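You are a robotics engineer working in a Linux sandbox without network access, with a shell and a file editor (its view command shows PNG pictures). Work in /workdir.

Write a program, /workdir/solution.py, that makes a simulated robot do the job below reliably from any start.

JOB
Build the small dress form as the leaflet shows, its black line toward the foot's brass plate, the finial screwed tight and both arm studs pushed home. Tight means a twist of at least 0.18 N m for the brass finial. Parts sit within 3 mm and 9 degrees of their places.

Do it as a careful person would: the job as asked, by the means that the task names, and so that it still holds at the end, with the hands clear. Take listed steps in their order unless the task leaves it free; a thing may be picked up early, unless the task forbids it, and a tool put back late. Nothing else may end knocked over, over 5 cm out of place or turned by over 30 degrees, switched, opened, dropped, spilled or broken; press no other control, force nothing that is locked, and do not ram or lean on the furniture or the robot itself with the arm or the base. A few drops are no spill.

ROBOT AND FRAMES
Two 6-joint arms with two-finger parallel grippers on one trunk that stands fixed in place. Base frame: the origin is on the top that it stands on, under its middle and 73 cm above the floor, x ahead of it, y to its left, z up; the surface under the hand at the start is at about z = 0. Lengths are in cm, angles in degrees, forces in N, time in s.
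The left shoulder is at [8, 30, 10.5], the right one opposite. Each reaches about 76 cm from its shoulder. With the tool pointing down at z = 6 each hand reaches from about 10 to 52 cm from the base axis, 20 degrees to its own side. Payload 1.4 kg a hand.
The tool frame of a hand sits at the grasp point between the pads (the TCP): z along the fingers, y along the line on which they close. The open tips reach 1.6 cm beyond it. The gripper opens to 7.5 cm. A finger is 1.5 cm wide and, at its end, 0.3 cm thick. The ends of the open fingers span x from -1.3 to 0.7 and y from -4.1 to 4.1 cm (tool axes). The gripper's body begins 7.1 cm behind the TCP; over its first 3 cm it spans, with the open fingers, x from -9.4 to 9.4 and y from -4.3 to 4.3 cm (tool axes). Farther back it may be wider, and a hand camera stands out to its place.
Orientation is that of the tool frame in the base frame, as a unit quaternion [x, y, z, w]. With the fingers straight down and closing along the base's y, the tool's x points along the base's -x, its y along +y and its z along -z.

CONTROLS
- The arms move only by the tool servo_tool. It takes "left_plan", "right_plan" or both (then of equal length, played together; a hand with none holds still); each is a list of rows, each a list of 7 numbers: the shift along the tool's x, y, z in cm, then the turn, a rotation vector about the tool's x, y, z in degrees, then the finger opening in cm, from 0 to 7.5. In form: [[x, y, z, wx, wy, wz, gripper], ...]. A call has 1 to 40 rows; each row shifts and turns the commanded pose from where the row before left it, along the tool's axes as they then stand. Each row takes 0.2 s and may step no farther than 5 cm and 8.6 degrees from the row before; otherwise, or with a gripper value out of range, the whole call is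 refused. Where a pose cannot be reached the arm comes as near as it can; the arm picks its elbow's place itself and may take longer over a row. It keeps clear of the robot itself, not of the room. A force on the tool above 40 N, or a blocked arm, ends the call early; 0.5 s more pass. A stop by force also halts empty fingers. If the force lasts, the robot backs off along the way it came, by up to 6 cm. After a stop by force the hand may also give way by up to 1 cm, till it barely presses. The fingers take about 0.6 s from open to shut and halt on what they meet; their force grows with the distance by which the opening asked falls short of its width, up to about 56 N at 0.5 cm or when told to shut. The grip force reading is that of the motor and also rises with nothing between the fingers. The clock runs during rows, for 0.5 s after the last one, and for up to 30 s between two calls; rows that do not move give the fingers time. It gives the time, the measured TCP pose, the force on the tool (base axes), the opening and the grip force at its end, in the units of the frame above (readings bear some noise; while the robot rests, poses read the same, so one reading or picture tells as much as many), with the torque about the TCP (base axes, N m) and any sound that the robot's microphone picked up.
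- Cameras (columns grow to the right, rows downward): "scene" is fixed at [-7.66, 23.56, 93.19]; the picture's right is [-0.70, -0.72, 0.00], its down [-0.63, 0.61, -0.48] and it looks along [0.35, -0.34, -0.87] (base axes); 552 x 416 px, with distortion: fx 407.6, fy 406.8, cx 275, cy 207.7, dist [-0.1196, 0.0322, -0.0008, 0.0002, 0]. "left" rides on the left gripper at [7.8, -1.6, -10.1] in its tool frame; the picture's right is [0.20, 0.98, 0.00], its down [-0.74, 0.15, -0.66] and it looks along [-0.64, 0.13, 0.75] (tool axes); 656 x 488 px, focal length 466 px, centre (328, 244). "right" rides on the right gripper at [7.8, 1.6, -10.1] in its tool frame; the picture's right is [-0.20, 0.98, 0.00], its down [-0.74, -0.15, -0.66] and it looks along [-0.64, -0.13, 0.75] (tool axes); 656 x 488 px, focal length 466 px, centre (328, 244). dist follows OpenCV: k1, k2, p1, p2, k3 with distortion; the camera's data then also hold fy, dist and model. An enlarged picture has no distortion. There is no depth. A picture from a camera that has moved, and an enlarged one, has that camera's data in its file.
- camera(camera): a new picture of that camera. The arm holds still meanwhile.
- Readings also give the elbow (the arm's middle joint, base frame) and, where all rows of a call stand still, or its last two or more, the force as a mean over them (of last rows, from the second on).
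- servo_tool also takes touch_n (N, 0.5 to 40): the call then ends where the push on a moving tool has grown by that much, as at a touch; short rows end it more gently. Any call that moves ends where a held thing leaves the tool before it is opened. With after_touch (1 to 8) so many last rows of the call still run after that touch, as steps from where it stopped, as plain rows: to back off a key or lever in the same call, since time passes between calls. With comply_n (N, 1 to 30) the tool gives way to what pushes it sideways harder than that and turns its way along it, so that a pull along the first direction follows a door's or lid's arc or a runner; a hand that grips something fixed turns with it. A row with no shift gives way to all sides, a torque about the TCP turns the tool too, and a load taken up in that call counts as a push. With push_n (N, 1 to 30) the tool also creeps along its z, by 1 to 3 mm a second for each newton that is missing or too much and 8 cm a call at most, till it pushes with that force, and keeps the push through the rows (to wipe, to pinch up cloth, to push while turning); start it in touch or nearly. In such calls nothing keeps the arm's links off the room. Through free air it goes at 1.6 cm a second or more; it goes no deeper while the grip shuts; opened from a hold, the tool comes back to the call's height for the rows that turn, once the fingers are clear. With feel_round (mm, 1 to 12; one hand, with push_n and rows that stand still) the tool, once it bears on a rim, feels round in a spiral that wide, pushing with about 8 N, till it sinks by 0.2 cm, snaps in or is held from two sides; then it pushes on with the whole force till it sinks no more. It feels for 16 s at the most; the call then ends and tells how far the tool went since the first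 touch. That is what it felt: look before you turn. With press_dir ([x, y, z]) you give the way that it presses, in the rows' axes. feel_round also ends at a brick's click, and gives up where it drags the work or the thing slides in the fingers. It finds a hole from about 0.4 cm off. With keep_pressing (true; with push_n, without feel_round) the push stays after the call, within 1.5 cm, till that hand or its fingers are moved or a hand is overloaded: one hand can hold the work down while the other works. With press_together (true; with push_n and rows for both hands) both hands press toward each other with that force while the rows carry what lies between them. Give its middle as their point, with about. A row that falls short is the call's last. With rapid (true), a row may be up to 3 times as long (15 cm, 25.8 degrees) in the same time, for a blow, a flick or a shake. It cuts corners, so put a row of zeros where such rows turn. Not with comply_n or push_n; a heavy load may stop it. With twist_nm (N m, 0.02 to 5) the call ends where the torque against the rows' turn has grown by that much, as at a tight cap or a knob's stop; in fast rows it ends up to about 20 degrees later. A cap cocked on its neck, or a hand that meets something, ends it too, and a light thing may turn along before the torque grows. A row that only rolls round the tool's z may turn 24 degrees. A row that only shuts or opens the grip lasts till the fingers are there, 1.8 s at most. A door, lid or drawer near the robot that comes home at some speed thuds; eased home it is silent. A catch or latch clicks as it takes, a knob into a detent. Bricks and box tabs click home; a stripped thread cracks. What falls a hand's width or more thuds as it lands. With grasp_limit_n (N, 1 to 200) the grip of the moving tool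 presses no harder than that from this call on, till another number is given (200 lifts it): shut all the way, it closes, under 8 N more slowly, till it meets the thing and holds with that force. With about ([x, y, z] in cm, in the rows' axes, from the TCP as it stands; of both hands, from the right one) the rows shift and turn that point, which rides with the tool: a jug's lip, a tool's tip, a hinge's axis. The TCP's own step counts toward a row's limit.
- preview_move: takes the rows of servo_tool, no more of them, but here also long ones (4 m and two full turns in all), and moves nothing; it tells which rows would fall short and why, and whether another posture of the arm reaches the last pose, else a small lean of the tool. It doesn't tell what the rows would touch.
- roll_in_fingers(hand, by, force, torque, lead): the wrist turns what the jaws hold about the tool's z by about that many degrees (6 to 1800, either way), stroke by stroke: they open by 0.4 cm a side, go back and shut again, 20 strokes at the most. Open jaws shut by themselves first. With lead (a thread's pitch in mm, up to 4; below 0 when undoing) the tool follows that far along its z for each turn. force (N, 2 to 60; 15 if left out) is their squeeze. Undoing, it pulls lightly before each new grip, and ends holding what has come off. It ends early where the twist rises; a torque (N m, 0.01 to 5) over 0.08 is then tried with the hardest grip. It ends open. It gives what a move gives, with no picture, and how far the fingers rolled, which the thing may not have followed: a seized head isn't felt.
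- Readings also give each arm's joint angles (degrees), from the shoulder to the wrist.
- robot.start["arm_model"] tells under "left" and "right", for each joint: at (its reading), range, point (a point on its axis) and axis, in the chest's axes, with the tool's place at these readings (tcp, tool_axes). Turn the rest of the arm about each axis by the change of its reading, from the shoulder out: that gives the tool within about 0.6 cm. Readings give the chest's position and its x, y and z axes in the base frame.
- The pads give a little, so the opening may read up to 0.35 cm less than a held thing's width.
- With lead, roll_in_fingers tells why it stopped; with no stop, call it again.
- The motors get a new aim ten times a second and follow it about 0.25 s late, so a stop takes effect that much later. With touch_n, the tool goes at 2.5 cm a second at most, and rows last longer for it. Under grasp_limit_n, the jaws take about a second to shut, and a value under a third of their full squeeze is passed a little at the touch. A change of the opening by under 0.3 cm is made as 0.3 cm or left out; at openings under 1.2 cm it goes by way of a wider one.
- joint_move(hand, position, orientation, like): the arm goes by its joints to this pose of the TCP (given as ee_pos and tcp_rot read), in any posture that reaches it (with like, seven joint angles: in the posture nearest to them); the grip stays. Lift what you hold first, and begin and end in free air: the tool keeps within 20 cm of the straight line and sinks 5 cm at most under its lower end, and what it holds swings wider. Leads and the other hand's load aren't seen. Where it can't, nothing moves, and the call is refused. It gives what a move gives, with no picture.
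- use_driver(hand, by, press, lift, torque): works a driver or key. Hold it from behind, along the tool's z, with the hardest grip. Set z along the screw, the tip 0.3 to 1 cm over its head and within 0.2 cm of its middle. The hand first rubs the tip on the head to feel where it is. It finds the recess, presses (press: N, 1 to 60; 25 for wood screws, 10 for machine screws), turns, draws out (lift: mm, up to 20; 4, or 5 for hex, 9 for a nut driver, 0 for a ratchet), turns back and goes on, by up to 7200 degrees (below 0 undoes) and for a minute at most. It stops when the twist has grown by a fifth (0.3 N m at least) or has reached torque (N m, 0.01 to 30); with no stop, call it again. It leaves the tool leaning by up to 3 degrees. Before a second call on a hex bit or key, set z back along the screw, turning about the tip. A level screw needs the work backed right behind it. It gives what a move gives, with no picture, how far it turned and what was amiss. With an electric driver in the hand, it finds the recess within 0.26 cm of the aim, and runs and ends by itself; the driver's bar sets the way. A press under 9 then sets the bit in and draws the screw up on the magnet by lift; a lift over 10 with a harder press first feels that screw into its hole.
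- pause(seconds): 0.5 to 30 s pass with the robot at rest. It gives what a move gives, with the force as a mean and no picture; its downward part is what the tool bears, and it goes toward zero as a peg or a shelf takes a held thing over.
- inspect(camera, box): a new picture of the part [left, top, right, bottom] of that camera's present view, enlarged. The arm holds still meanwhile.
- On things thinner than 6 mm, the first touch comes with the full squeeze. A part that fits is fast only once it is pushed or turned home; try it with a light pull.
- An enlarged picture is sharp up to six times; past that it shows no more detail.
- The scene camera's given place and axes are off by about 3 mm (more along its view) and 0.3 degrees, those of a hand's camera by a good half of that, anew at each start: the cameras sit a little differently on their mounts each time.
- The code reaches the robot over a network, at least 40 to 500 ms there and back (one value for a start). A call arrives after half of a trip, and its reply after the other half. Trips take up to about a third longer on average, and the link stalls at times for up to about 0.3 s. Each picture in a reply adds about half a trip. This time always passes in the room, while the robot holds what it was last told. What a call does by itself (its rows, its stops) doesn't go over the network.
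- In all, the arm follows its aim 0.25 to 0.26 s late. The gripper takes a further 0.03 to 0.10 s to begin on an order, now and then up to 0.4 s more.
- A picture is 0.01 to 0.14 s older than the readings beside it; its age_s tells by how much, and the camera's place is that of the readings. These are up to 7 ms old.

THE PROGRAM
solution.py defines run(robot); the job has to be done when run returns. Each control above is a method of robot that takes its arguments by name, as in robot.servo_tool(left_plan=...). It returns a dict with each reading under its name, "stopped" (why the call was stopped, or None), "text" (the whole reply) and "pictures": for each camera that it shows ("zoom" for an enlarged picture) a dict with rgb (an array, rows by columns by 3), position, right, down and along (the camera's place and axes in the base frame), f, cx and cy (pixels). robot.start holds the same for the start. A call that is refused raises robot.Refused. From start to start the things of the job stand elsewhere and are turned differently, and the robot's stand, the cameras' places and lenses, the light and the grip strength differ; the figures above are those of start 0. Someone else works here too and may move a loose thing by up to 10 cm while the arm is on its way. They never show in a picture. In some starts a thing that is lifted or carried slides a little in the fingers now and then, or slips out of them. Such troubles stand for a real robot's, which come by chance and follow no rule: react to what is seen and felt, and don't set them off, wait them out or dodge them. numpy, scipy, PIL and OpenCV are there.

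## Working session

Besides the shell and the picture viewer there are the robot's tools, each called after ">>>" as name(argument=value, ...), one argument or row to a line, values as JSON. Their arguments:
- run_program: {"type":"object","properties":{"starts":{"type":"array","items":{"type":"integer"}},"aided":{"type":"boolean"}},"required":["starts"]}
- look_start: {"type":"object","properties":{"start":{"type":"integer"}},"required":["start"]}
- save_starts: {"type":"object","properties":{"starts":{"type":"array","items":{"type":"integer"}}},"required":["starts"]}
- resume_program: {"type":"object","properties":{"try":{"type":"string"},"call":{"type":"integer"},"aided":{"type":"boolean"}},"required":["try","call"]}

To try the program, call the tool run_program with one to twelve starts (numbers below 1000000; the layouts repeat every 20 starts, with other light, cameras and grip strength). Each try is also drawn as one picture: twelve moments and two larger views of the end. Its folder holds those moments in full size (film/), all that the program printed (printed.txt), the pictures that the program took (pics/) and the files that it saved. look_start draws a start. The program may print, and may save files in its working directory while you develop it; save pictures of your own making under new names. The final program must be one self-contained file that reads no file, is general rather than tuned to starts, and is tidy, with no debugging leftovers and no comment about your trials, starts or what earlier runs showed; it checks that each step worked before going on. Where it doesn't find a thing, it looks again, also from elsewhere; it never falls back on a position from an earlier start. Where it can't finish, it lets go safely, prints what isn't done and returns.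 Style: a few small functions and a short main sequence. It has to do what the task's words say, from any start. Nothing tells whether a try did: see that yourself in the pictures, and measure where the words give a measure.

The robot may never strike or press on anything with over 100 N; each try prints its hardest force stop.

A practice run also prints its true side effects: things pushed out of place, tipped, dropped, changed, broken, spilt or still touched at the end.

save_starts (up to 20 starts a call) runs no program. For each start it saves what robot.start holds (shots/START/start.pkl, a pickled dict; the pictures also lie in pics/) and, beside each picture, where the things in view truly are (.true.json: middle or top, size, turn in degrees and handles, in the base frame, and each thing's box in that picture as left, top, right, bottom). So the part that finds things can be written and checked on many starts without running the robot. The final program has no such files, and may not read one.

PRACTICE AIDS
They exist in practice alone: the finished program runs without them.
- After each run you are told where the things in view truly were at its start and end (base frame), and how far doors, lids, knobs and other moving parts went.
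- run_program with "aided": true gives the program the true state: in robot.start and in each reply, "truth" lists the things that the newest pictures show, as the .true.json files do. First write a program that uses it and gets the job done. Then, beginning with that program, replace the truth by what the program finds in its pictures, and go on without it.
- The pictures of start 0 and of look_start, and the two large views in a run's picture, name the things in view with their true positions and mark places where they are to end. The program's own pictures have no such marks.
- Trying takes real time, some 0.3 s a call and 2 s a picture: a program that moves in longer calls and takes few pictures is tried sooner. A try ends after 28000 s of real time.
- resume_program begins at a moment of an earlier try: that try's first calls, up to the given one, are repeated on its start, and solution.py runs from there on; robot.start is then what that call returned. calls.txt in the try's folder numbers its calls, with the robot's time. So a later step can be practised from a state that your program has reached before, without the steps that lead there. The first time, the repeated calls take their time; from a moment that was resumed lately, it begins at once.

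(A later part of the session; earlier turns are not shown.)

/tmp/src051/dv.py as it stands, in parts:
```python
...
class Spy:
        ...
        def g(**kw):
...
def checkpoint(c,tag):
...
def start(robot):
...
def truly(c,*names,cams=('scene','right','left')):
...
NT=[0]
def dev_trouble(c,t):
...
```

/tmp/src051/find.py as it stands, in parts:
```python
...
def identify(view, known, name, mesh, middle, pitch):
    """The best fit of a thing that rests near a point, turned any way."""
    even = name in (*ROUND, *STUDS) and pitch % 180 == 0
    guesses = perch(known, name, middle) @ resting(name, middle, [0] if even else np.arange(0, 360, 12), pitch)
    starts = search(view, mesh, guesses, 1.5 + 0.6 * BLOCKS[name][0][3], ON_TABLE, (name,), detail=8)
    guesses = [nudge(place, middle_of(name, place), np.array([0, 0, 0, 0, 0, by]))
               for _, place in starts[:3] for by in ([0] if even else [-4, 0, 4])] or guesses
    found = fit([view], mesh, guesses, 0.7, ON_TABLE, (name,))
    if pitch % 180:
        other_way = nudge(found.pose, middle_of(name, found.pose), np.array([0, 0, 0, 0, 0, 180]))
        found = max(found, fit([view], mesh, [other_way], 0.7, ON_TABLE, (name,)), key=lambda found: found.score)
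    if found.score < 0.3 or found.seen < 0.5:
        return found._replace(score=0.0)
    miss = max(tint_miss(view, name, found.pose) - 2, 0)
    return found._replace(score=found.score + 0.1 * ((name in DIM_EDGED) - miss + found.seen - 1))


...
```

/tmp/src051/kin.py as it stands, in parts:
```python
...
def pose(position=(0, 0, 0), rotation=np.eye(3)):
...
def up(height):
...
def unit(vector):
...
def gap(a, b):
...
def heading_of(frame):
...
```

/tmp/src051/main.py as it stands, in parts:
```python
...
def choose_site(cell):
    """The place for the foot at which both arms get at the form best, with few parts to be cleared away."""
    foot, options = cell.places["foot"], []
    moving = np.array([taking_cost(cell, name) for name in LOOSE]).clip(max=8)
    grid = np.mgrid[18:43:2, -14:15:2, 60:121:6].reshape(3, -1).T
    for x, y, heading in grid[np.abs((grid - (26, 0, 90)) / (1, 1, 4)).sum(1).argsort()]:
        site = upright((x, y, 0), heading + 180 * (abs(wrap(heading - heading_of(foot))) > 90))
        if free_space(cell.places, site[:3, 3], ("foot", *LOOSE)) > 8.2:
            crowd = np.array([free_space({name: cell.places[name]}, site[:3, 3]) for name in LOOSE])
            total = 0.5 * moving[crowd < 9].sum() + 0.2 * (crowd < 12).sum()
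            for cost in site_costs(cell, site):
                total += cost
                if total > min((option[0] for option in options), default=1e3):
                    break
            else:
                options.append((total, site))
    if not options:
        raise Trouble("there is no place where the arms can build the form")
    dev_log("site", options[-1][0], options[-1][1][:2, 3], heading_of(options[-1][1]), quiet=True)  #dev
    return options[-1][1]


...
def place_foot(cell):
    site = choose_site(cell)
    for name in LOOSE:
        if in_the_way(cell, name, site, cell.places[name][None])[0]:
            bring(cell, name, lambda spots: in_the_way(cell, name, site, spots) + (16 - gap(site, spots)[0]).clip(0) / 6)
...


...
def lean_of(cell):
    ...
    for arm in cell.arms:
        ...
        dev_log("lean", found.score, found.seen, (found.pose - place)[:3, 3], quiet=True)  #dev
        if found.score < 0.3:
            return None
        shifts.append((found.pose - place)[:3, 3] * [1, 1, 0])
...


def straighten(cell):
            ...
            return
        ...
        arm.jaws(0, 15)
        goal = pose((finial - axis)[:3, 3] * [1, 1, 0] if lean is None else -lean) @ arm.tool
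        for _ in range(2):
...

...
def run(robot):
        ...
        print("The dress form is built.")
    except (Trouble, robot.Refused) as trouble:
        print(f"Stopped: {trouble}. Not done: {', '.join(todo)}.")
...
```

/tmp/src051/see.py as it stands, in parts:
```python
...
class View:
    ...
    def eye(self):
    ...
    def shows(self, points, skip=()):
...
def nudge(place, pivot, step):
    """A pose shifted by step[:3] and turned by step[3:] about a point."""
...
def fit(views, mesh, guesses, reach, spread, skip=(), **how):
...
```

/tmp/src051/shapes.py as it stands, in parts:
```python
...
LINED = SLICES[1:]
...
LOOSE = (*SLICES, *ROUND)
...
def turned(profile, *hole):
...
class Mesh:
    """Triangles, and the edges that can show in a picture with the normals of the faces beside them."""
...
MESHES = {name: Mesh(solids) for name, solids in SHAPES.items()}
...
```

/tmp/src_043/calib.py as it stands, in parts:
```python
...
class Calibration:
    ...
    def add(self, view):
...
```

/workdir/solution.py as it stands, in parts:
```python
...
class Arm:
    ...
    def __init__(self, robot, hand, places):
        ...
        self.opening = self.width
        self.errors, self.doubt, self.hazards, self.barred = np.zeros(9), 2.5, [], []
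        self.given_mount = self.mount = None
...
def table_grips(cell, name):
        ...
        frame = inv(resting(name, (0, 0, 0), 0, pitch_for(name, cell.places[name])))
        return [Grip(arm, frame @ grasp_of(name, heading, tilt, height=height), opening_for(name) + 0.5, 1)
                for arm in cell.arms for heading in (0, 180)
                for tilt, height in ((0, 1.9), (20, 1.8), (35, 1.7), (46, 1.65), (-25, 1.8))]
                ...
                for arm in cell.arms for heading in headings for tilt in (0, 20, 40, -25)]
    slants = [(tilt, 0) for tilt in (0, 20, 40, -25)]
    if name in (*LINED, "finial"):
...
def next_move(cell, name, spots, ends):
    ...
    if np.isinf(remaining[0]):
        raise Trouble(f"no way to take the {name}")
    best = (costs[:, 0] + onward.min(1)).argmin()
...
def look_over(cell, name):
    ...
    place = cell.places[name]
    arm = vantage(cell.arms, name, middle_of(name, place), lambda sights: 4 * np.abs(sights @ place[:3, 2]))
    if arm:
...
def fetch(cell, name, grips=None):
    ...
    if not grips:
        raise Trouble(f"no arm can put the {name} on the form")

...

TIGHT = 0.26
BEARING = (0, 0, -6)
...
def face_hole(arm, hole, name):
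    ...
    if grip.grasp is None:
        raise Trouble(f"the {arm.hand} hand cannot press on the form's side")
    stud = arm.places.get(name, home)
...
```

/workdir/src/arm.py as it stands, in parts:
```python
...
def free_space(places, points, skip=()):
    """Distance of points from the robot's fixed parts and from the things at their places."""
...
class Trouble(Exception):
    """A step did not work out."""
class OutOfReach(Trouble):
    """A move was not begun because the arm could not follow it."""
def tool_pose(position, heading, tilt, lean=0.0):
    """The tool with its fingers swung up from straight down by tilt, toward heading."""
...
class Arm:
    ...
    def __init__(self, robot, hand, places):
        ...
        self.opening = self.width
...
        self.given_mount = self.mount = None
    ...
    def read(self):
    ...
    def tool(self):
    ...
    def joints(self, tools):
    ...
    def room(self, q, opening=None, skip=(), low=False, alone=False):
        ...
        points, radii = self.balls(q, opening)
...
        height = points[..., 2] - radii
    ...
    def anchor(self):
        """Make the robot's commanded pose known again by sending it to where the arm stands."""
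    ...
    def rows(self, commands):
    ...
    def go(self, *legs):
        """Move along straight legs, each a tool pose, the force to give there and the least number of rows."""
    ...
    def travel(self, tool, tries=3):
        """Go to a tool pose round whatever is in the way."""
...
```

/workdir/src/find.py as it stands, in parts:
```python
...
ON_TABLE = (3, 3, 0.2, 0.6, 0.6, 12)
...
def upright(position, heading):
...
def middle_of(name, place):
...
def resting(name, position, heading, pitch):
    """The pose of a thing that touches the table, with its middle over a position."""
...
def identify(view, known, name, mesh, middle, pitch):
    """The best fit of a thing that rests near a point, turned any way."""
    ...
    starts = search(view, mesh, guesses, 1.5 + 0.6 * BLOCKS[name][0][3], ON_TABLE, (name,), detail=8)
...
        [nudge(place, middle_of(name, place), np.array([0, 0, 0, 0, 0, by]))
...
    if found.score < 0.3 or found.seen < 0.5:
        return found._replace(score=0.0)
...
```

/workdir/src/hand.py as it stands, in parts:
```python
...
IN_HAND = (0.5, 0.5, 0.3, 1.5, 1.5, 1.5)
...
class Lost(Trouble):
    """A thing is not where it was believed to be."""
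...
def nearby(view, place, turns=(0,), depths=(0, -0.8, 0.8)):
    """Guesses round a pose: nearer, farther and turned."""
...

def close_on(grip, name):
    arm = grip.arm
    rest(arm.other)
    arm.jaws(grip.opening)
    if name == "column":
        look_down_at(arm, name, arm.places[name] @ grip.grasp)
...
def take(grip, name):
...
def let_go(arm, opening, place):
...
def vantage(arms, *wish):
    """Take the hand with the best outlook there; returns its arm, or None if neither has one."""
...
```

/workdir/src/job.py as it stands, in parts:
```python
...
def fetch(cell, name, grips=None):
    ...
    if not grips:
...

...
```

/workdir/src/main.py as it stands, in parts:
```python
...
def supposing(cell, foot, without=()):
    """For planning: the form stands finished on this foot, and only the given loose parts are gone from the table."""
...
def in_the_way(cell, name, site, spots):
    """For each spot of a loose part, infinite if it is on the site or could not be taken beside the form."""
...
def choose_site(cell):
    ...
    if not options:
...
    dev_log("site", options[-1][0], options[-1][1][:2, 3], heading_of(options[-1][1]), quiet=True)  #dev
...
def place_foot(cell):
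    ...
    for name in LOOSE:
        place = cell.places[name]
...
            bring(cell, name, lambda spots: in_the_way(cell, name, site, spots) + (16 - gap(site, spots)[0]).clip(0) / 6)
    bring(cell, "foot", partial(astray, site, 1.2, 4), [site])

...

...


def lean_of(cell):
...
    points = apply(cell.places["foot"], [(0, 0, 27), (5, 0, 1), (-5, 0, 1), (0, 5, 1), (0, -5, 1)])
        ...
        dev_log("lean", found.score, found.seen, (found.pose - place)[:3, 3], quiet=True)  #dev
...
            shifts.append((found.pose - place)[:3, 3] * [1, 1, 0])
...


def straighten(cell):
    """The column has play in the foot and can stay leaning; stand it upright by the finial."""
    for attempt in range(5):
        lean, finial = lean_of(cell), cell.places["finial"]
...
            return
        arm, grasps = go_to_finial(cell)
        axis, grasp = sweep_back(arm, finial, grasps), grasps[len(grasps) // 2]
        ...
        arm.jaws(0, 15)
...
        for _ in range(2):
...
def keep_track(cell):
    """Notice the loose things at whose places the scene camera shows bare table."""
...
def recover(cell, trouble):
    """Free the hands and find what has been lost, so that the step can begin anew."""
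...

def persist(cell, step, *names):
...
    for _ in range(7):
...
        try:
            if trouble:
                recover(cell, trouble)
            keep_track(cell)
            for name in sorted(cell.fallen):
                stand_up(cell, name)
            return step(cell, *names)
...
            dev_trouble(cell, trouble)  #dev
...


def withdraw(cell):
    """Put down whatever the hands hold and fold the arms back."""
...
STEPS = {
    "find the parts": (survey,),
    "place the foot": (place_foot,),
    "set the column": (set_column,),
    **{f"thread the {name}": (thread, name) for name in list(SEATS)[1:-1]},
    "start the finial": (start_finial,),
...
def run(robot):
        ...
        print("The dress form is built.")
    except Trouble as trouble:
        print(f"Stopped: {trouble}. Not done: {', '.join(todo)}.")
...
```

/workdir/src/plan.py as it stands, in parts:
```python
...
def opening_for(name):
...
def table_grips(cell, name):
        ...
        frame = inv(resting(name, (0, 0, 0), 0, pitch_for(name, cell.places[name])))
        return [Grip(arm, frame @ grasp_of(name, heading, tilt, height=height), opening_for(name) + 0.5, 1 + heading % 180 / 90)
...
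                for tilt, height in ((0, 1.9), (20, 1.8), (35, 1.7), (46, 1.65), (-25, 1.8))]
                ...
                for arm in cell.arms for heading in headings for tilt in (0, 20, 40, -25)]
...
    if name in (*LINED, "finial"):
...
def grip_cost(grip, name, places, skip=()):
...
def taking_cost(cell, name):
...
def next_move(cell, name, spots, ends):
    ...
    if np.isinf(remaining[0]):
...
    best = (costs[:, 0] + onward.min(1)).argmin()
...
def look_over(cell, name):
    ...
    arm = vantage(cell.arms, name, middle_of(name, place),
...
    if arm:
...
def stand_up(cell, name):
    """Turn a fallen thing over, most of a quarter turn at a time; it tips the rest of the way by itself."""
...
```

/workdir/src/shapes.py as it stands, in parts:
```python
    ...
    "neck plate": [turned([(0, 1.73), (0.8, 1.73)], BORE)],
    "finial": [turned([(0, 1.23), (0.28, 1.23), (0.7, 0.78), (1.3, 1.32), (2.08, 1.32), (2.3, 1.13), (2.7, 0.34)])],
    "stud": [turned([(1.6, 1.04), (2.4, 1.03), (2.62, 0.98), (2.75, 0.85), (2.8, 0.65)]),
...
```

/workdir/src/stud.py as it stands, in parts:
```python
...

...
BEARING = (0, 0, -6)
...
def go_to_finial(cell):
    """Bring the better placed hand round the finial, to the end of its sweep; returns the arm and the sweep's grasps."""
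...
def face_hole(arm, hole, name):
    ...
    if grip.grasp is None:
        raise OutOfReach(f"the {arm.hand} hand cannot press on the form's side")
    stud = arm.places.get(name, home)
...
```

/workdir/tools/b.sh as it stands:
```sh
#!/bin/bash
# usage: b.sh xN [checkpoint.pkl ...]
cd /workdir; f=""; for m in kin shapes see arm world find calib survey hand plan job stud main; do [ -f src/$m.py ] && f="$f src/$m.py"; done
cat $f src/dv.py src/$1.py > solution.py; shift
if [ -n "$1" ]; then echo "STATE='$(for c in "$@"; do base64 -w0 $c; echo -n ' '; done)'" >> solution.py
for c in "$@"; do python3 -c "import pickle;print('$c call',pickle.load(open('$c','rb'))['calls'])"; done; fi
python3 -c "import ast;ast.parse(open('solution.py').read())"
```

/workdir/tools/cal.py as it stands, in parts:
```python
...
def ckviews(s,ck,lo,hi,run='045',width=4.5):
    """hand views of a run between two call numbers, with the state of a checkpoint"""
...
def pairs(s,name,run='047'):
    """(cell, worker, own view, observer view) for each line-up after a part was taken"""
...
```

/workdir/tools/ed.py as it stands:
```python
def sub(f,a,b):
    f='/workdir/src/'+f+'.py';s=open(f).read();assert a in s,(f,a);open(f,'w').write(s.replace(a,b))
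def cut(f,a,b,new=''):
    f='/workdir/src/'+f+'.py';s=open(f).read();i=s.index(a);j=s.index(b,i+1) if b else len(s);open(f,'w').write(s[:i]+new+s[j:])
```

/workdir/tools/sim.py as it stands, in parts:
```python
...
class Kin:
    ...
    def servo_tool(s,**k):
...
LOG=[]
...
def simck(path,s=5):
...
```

View /tmp/m.png

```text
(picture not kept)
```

```bash
cd /workdir && cat > /tmp/e1.py <<'E'
exec(open('tools/ed.py').read())
# lying things: refine from every heading
cut('find','    guesses = [nudge(place, middle_of(name, place), np.array([0, 0, 0, 0, 0, by]))','    if found.score < 0.3 or found.seen < 0.5:','''    places = [place for _, place in starts] or list(guesses)
    trials = [[place] for place in places] if pitch % 180 else [
        [nudge(place, middle_of(name, place), np.array([0, 0, 0, 0, 0, by]))
         for place in places[:3] for by in ([0] if even else [-4, 0, 4])]]
    found = max((fit([view], mesh, trial, 0.7, ON_TABLE, (name,)) for trial in trials), key=lambda found: found.score)
''')
sub('plan','lambda sights: 4 * np.abs(sights @ place[:3, 2]))','lambda sights: 4 * np.abs(sights @ place[:3, 2]) + steep * (1 + sights[:, 2]))')
sub('plan','''    place = cell.places[name]
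    arm = vantage(cell.arms, name, middle_of(name, place), lambda''','''    place = cell.places[name]
    steep = 5 * (1 - abs(place[2, 2]))
    arm = vantage(cell.arms, name, middle_of(name, place),
                  lambda''')
sub('plan','''opening_for(name) + 0.5, 1)
                for arm in cell.arms for heading in (0, 180)''','''opening_for(name) + 0.5, 1 + heading % 180 / 90)
                for arm in cell.arms for heading in (0, 90, 180, 270)''')
sub('plan','slants = [(tilt, 0) for tilt in (0, 20, 40, -25)]','slants = [(tilt, 0) for tilt in (0, 20, 40, 47, -25)]')
sub('plan','raise Trouble(f"no way to take the {name}")','raise OutOfReach(f"no way to take the {name}")')
sub('job','raise Trouble(f"no arm can put the {name} on the form")','raise OutOfReach(f"no arm can put the {name} on the form")')
sub('main','raise Trouble("there is no place where the arms can build the form")','raise OutOfReach("there is no place where the arms can build the form")')
sub('stud','raise Trouble(f"the {arm.hand} hand cannot press on the form\'s side")','raise OutOfReach(f"the {arm.hand} hand cannot press on the form\'s side")')
sub('hand','''        close_on(grip, name)
    arm.go((up(1)''','''        close_on(grip, name)
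    if arm.width < 0.5:
        let_go(arm, grip.opening, arm.tool @ arm.hold)
        raise Lost(name)
    arm.go((up(1)''')
sub('arm','self.errors, self.doubt, self.hazards, self.barred = np.zeros(9), 2.5, [], []','''self.errors, self.doubt, self.leeway = np.zeros(9), 2.5, 0.0
        self.hazards, self.barred = [], []''')
sub('arm','room = (free_space(self.places, points[:, 2:], skip) - radii[2:]).min(1)','room = (free_space(self.places, points[:, 2:], skip) - radii[2:]).min(1) + self.leeway')
cut('main','def persist(','def withdraw(','''def persist(cell, step, *names):
    """Carry out a step. After a mishap put things in order and begin it again; for lack of room, with smaller margins."""
    trouble, leeway = None, 0.0
    for _ in range(7):
        cell.left.leeway = cell.right.leeway = leeway
        try:
            if trouble:
                recover(cell, trouble)
            keep_track(cell)
            for name in sorted(cell.fallen):
                stand_up(cell, name)
            return step(cell, *names)
        except Exception as error:
            trouble, leeway = error, min(leeway + 0.25 * isinstance(error, OutOfReach), 1)
            dev_trouble(cell, trouble)  #dev
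    raise Trouble(str(trouble))


''')
sub('main','except (Trouble, robot.Refused) as trouble:','except Trouble as trouble:')
sub('main','''        if in_the_way(cell, name, site, cell.places[name][None])[0]:''','''        place = cell.places[name]
        if in_the_way(cell, name, site, place[None])[0] and (gap(site, place)[0] < 20 or taking_cost(cell, name) < np.inf):''')
cut('main','        if found.score < 0.3:\n            return None','        arm, grasps = go_to_finial(cell)','''        if found.score > 0.3:
            shifts.append((found.pose - place)[:3, 3] * [1, 1, 0])
    lean, sight = np.subtract(*shifts[::-1]) if len(shifts) == 2 else np.zeros(3), unit(points[0] - view.eye)
    if sight[2] > -0.35:
        across = unit(np.cross(sight, [0, 0, 1]))
        lean = across * (lean @ across)
    return lean * (np.linalg.norm(lean) < MOST_LEAN)


def straighten(cell):
    """The column has play in the foot and can stay leaning; stand it upright by the finial."""
    for attempt in range(5):
        lean, finial = lean_of(cell), cell.places["finial"]
        if np.linalg.norm(lean) < 0.32 + 0.05 * attempt:
            return
''')
sub('main','goal = pose((finial - axis)[:3, 3] * [1, 1, 0] if lean is None else -lean) @ arm.tool','goal = pose(-lean) @ arm.tool')
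sub('main','''def lean_of(cell):
    """How far the finial stands beside the foot's axis, by the scene camera; None if that cannot be seen."""''','''MOST_LEAN = 1.8


def lean_of(cell):
    """How far the finial stands beside the foot's axis, as far as the scene camera can tell."""''')
sub('stud','TIGHT = 0.26','TIGHT = 0.31')
E
python3 /tmp/e1.py && sed -n '/^def identify/,/^def sightings/p' src/find.py && sed -n '/^MOST_LEAN/,/^# -----.*whole job/p' src/main.py; for s in 54 58 63 75 76 77 84 85 90; do grep "^lean" runs/051_start$s/log.txt | tr '\n' ' '; echo; done
```

```text
def identify(view, known, name, mesh, middle, pitch):
    """The best fit of a thing that rests near a point, turned any way."""
    even = name in (*ROUND, *STUDS) and pitch % 180 == 0
    guesses = perch(known, name, middle) @ resting(name, middle, [0] if even else np.arange(0, 360, 12), pitch)
    starts = search(view, mesh, guesses, 1.5 + 0.6 * BLOCKS[name][0][3], ON_TABLE, (name,), detail=8)
    places = [place for _, place in starts] or list(guesses)
    trials = [[place] for place in places] if pitch % 180 else [
        [nudge(place, middle_of(name, place), np.array([0, 0, 0, 0, 0, by]))
         for place in places[:3] for by in ([0] if even else [-4, 0, 4])]]
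    found = max((fit([view], mesh, trial, 0.7, ON_TABLE, (name,)) for trial in trials), key=lambda found: found.score)
    if found.score < 0.3 or found.seen < 0.5:
        return found._replace(score=0.0)
    miss = max(tint_miss(view, name, found.pose) - 2, 0)
    return found._replace(score=found.score + 0.1 * ((name in DIM_EDGED) - miss + found.seen - 1))


def sightings(view, known, meshes, kinds):
MOST_LEAN = 1.8


def lean_of(cell):
    """How far the finial stands beside the foot's axis, as far as the scene camera can tell."""
    points = apply(cell.places["foot"], [(0, 0, 27), (5, 0, 1), (-5, 0, 1), (0, 5, 1), (0, -5, 1)])
    for arm in cell.arms:
        stand_aside(arm, cell.scene.eye, points)
    view, shifts = cell.overview(points[:3]), []
    for group in ({"foot": cell.places["foot"]}, crown(cell.places)):
        place = next(iter(group.values()))
        mesh = joined({name: inv(place) @ at for name, at in group.items()})
        found = fit([view], mesh, [place], 2.5, (1, 1, 0.02, 0.5, 0.5, 3), (*group, "column"))
        dev_log("lean", found.score, found.seen, (found.pose - place)[:3, 3], quiet=True)  #dev
        if found.score > 0.3:
            shifts.append((found.pose - place)[:3, 3] * [1, 1, 0])
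    lean, sight = np.subtract(*shifts[::-1]) if len(shifts) == 2 else np.zeros(3), unit(points[0] - view.eye)
    if sight[2] > -0.35:
        across = unit(np.cross(sight, [0, 0, 1]))
        lean = across * (lean @ across)
    return lean * (np.linalg.norm(lean) < MOST_LEAN)


def straighten(cell):
    """The column has play in the foot and can stay leaning; stand it upright by the finial."""
    for attempt in range(5):
        lean, finial = lean_of(cell), cell.places["finial"]
        if np.linalg.norm(lean) < 0.32 + 0.05 * attempt:
            return
        arm, grasps = go_to_finial(cell)
        axis, grasp = sweep_back(arm, finial, grasps), grasps[len(grasps) // 2]
        arm.go(*[(axis @ grasp, 0, 1) for grasp in grasps[:len(grasps) // 2]])
        arm.settle(up(0.5) @ axis @ grasp, axis @ grasp, 0.2)
        arm.jaws(0, 15)
        goal = pose(-lean) @ arm.tool
        for _ in range(2):
            arm.go((goal, 0, 6))
            arm.trim()
        arm.jaws(3.2)
        arm.jaws(5.5)
        arm.go((backed(arm.aim, 4), 0, 4))
    raise Trouble("the form does not stay upright")


# ---------------------------------------------------------------- the whole job
lean 0.67 0.63 [-0.14 -0.08 -0.03] lean 0.58 1.00 [-0.28  0.04 -0.  ] 
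lean 0.65 0.77 [-0.13 -0.17 -0.01] lean 0.65 1.00 [ 0.6  -0.26 -0.  ] lean 0.64 0.77 [-0.13 -0.17 -0.01] lean 0.66 1.00 [-0.21 -0.05 -0.  ] 
lean 0.62 0.62 [0.35 0.67 0.02] lean 0.52 1.00 [ 0.49  0.57 -0.  ] 
lean 0.75 0.69 [ 0.29 -0.03 -0.  ] lean 0.59 1.00 [ 0.26 -0.18  0.  ] 
lean 0.64 0.65 [-0.04 -0.16 -0.03] lean 0.65 1.00 [-0.12  0.02 -0.  ] 
lean 0.65 0.83 [-0.1  -0.01 -0.02] lean 0.52 1.00 [-0.21  0.1  -0.  ] 
lean 0.69 0.80 [ 0.76 -0.12 -0.02] lean 0.58 1.00 [ 0.85 -0.41 -0.  ] 
lean 0.68 0.68 [-0.03  0.03 -0.02] lean 0.70 1.00 [-0.19  0.07  0.  ] 
lean 0.51 0.57 [-0.29  0.11 -0.01] lean 0.70 1.00 [-0.38  0.08 -0.  ] 
```

```bash
cd /workdir && cat > /tmp/e2.py <<'E'
exec(open('tools/ed.py').read())
sub('main','''        if found.score > 0.3:
            shifts.append((found.pose - place)[:3, 3] * [1, 1, 0])
    lean, sight = np.subtract(*shifts[::-1]) if len(shifts) == 2 else np.zeros(3), unit(points[0] - view.eye)
    if sight[2] > -0.35:
        across = unit(np.cross(sight, [0, 0, 1]))
        lean = across * (lean @ across)
    return lean * (np.linalg.norm(lean) < MOST_LEAN)
''','''        if found.score < 0.3:
            return None
        shifts.append((found.pose - place)[:3, 3] * [1, 1, 0])
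    lean, sight = shifts[1] - shifts[0], unit(points[0] - view.eye)
    if sight[2] > -0.35:
        across = unit(np.cross(sight, [0, 0, 1]))
        lean = across * (lean @ across)
    return lean if np.linalg.norm(lean) < MOST_LEAN else None
''')
sub('main',', as far as the scene camera can tell."""',', by the scene camera; None if that cannot be made out."""')
sub('main','''        if np.linalg.norm(lean) < 0.32''','''        if lean is None:
            return print("Cannot see whether the form stands quite upright.")
        if np.linalg.norm(lean) < 0.32''')
E
python3 /tmp/e2.py
cat > /tmp/t5.py <<'E'
exec(open('/workdir/tools/cal.py').read())
for n,c,a,v in ckviews(81,'took_finial',1212,1330,'051',7.5):
    c.places.pop('finial',None)
    mid=np.array([32.5,-7.5,1.3])
    if not v.shows(mid[None])[0]: continue
    t=time.time();b=identify(v,c.places,'finial',MESHES['finial'],mid,88)
    print(n,a.hand,round(time.time()-t,1),round(b.score,2),heading_of(b.pose[:,2:]).round(),middle_of('finial',b.pose).round(1))
E
timeout 400 python3 -u /tmp/t5.py
cat > /tmp/t6.py <<'E'
exec(open('/workdir/tools/sim.py').read())
c=simck('/workdir/runs/051_start81/ck_12.pkl',1)
c.places['finial']=resting('finial',(31.3,-7.2,0),171,88);c.fallen.add('finial')
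t=time.time();stand_up(c,'finial');print(time.time()-t,[l for l in LOG if l.startswith('move')])
c=simck('/workdir/runs/051_start88/ck_01.pkl',8);print(taking_cost(c,'finial'))
with supposing(c,upright((28,0,0),102),[o for o in LOOSE if o!='finial']): print(taking_cost(c,'finial'))
E
timeout 400 python3 -u /tmp/t6.py
```

```text
1226 right 1.4 0.0 -167.0 [35.2 -6.4  1.4]
1233 left 1.1 0.0 113.0 [35.3 -6.7  1.2]
1253 left 1.1 0.0 123.0 [34.3 -4.5  1.3]
1282 left 1.3 0.55 174.0 [31.1 -7.5  1.3]
1285 left 1.2 0.54 174.0 [31.1 -7.5  1.3]
1307 right 1.4 0.48 171.0 [31.3 -7.1  1.2]
1311 right 1.3 0.47 171.0 [31.3 -7.2  1.2]
1317 right 1.2 0.46 170.0 [31.4 -7.4  1.3]
1321 right 1.2 0.48 170.0 [31.4 -7.4  1.3]
4.873494386672974 ['move finial left 2.00 3.49 inf [41.24  7.19]', 'move finial right 1.00 1.45 inf [ 31.3  -33.99]']
inf
2.197765584066122
```

```bash
cd /workdir && cat > /tmp/t5.py <<'E'
exec(open('/workdir/tools/cal.py').read())
A=MESHES['finial']
B=Mesh([turned([(0, 1.23), (0.28, 1.23), (0.7, 0.78), (1.27, 1.3),(1.33,1.32), (2.05, 1.32),(2.11,1.3), (2.3, 1.13), (2.7, 0.34)])])
C=Mesh([turned([(0, 1.23), (0.28, 1.23), (0.66,.82),(.69, 0.8),(.71,.8),(.74,.82), (1.27, 1.3),(1.33,1.32), (2.05, 1.32),(2.11,1.3), (2.3, 1.13), (2.7, 0.34)])])
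print(A.sharp.sum(),B.sharp.sum(),C.sharp.sum())
for n,c,a,v in ckviews(81,'took_finial',1212,1330,'051',7.5):
    c.places.pop('finial',None)
    mid=np.array([32.5,-7.5,1.3])
    if not v.shows(mid[None])[0]: continue
    print(n,a.hand,[(round(float(b.score),2),int(heading_of(b.pose[:,2:])),*middle_of('finial',b.pose)[:2].round(1).tolist()) for b in (identify(v,c.places,'finial',M,mid,88) for M in (A,B,C))])
for s in (54,58,63,75,76,77,84,85,90):
    for k,(c,a,own,ob) in enumerate(pairs(s,'finial','051')):
        if k!=1: continue
        L=a.tool@a.hold
        for v,r in ((own,1),(ob,3)):
            F=[fit([v],M,nearby(v,L),r,IN_HAND,('finial',)) for M in (A,B,C)]
            print(s,[round(float(f.score),2) for f in F],[((f.pose-F[0].pose)[:3,3]).round(2).tolist() for f in F[1:]],end=' | ')
        print();break
E
timeout 550 python3 -u /tmp/t5.py
```

```text
336 240 192
1226 right [(0.0, -167, 35.2, -6.4), (0.44, 41, 35.2, -6.0), (0.45, -47, 35.4, -6.3)]
1233 left [(0.0, 112, 35.3, -6.7), (0.46, 126, 35.1, -7.0), (0.46, 126, 35.1, -7.0)]
1253 left [(0.0, 123, 34.3, -4.5), (0.0, 123, 34.3, -4.5), (0.0, -5, 30.3, -15.5)]
1282 left [(0.55, 173, 31.1, -7.5), (0.68, 173, 31.1, -7.5), (0.75, 172, 31.1, -7.6)]
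1285 left [(0.54, 173, 31.1, -7.5), (0.66, 173, 31.1, -7.5), (0.76, 173, 31.1, -7.5)]
1307 right [(0.48, 170, 31.3, -7.1), (0.6, 171, 31.3, -7.1), (0.67, 171, 31.3, -7.1)]
1311 right [(0.47, 170, 31.3, -7.2), (0.59, 170, 31.3, -7.1), (0.65, 171, 31.3, -7.1)]
1317 right [(0.46, 170, 31.4, -7.4), (0.57, 170, 31.4, -7.3), (0.67, 170, 31.4, -7.3)]
1321 right [(0.48, 169, 31.4, -7.4), (0.6, 170, 31.4, -7.3), (0.7, 170, 31.4, -7.3)]
54 [0.67, 0.75, 0.81] [[-0.05, 0.01, 0.01], [-0.08, 0.02, 0.01]] | 54 [0.55, 0.59, 0.63] [[-0.0, -0.04, 0.02], [-0.0, -0.03, 0.02]] | 
58 [0.67, 0.74, 0.81] [[-0.01, -0.14, 0.03], [-0.01, -0.1, 0.02]] | 58 [0.43, 0.52, 0.54] [[-0.01, 0.02, 0.01], [0.02, -0.06, -0.04]] | 
63 [0.71, 0.81, 0.85] [[0.0, 0.01, -0.0], [-0.0, 0.06, -0.01]] | 63 [0.5, 0.54, 0.56] [[0.14, -0.14, -0.12], [0.15, -0.15, -0.13]] | 
75 [0.67, 0.74, 0.81] [[-0.0, -0.05, 0.01], [-0.0, -0.05, 0.01]] | 75 [0.39, 0.48, 0.51] [[-0.02, 0.01, 0.01], [-0.03, 0.02, 0.02]] | 
76 [0.67, 0.79, 0.84] [[0.0, 0.03, -0.01], [0.0, -0.02, 0.0]] | 76 [0.52, 0.6, 0.61] [[0.04, -0.06, -0.03], [0.04, -0.06, -0.04]] | 
77 [0.64, 0.73, 0.79] [[-0.04, 0.01, 0.01], [0.02, -0.01, -0.0]] | 77 [0.64, 0.7, 0.72] [[0.01, -0.06, 0.05], [0.03, -0.14, 0.11]] | 
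84 [0.67, 0.75, 0.82] [[0.0, 0.0, -0.0], [-0.0, -0.06, 0.01]] | 84 [0.46, 0.5, 0.53] [[0.1, -0.1, -0.09], [0.1, -0.11, -0.1]] | 
85 [0.71, 0.81, 0.84] [[-0.01, -0.13, 0.02], [-0.0, -0.07, 0.01]] | 85 [0.51, 0.61, 0.63] [[0.17, -0.17, -0.15], [0.17, -0.18, -0.16]] | 
90 [0.74, 0.81, 0.86] [[-0.09, -0.0, 0.02], [-0.08, -0.0, 0.02]] | 90 [0.56, 0.6, 0.64] [[0.0, 0.02, -0.02], [-0.03, -0.14, 0.09]] | 
```

```bash
cd /workdir && cat > /tmp/e3.py <<'E'
exec(open('tools/ed.py').read())
sub('shapes','turned([(0, 1.23), (0.28, 1.23), (0.7, 0.78), (1.3, 1.32), (2.08, 1.32), (2.3, 1.13), (2.7, 0.34)])',
'''turned([(0, 1.23), (0.28, 1.23), (0.66, 0.82), (0.69, 0.8), (0.71, 0.8), (0.74, 0.82), (1.27, 1.3),
                       (1.33, 1.32), (2.05, 1.32), (2.11, 1.3), (2.3, 1.13), (2.7, 0.34)])''')
E
python3 /tmp/e3.py
cat > src/x23.py <<'E'

def run(robot):
    global MAXT
    MAXT=9
    c=start(robot);rng=np.random.default_rng(int(abs(c.scene.eye[0])*1000))
    persist(c,survey);persist(c,place_foot);persist(c,set_column);c.done=list(STEPS)[:3];checkpoint(c,'03')
    foot=c.places['foot']
    names=[*rng.permutation(['finial','stem','neck'])[:2],rng.choice(LINED)]
    for name in map(str,names):
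        def grab(c):
            if any(a.held for a in c.arms): return
            G=table_grips(c,name);G=[g for g in G if g.cost>1.3]+G
            k=np.argmax([grip_cost(g,name,c.places[name][None])[0]<2.5 for g in G]);take(G[k],name)
        if taking_cost(c,name)>2.4: continue
        try:
            persist(c,grab);a=[a for a in c.arms if a.held][0]
            T=np.array([tool_pose(foot[:3,3]+[0,0,31],h,45) for h in range(0,360,5)]);T=T[a.joints(T)[1].argmax()]
            play=a.play
            def dropping(commands,**k):
                a.play=play;R=a.rows(commands);n=min(int(rng.uniform(.15,.75)*len(R)),36);R=R[:n+3]
                plan=[r[:6]+[min(a.width+1,7.5) if i>=n else 0.] for i,(r,_) in enumerate(R)]
                a.reply=a.other.reply=c.robot.servo_tool(**{a.hand+'_plan':plan});a.anchor()
                dev_log('DROP',name,R[min(n,len(R)-1)][1][:3,3].round(),quiet=True)
            a.play=dropping;a.travel(T);c.robot.pause(seconds=1);print('drop',name,a.tool[2,3].round(),truly(c,name).get(name));checkpoint(c,'drop '+name)
            first=[1]
            def step(c):
                if first and first.pop(): raise Trouble('dropped')
            NT[0]-=1;persist(c,step);print(' ->',c.places[name][:2,3].round(1),truly(c,name).get(name))
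        except Trouble as e:
            print('FAILED',name,e);c.fallen.discard(name)
    withdraw(c)
_dl=dev_log
def dev_log(*a,quiet=False): _dl(*a,quiet=quiet or a[0]=='found again' or a[0]=='TROUBLE' and ('dropped' in str(a[4]) or 'stood up' in str(a[4])))
E
tools/b.sh x23
```

```text
(no output)
```

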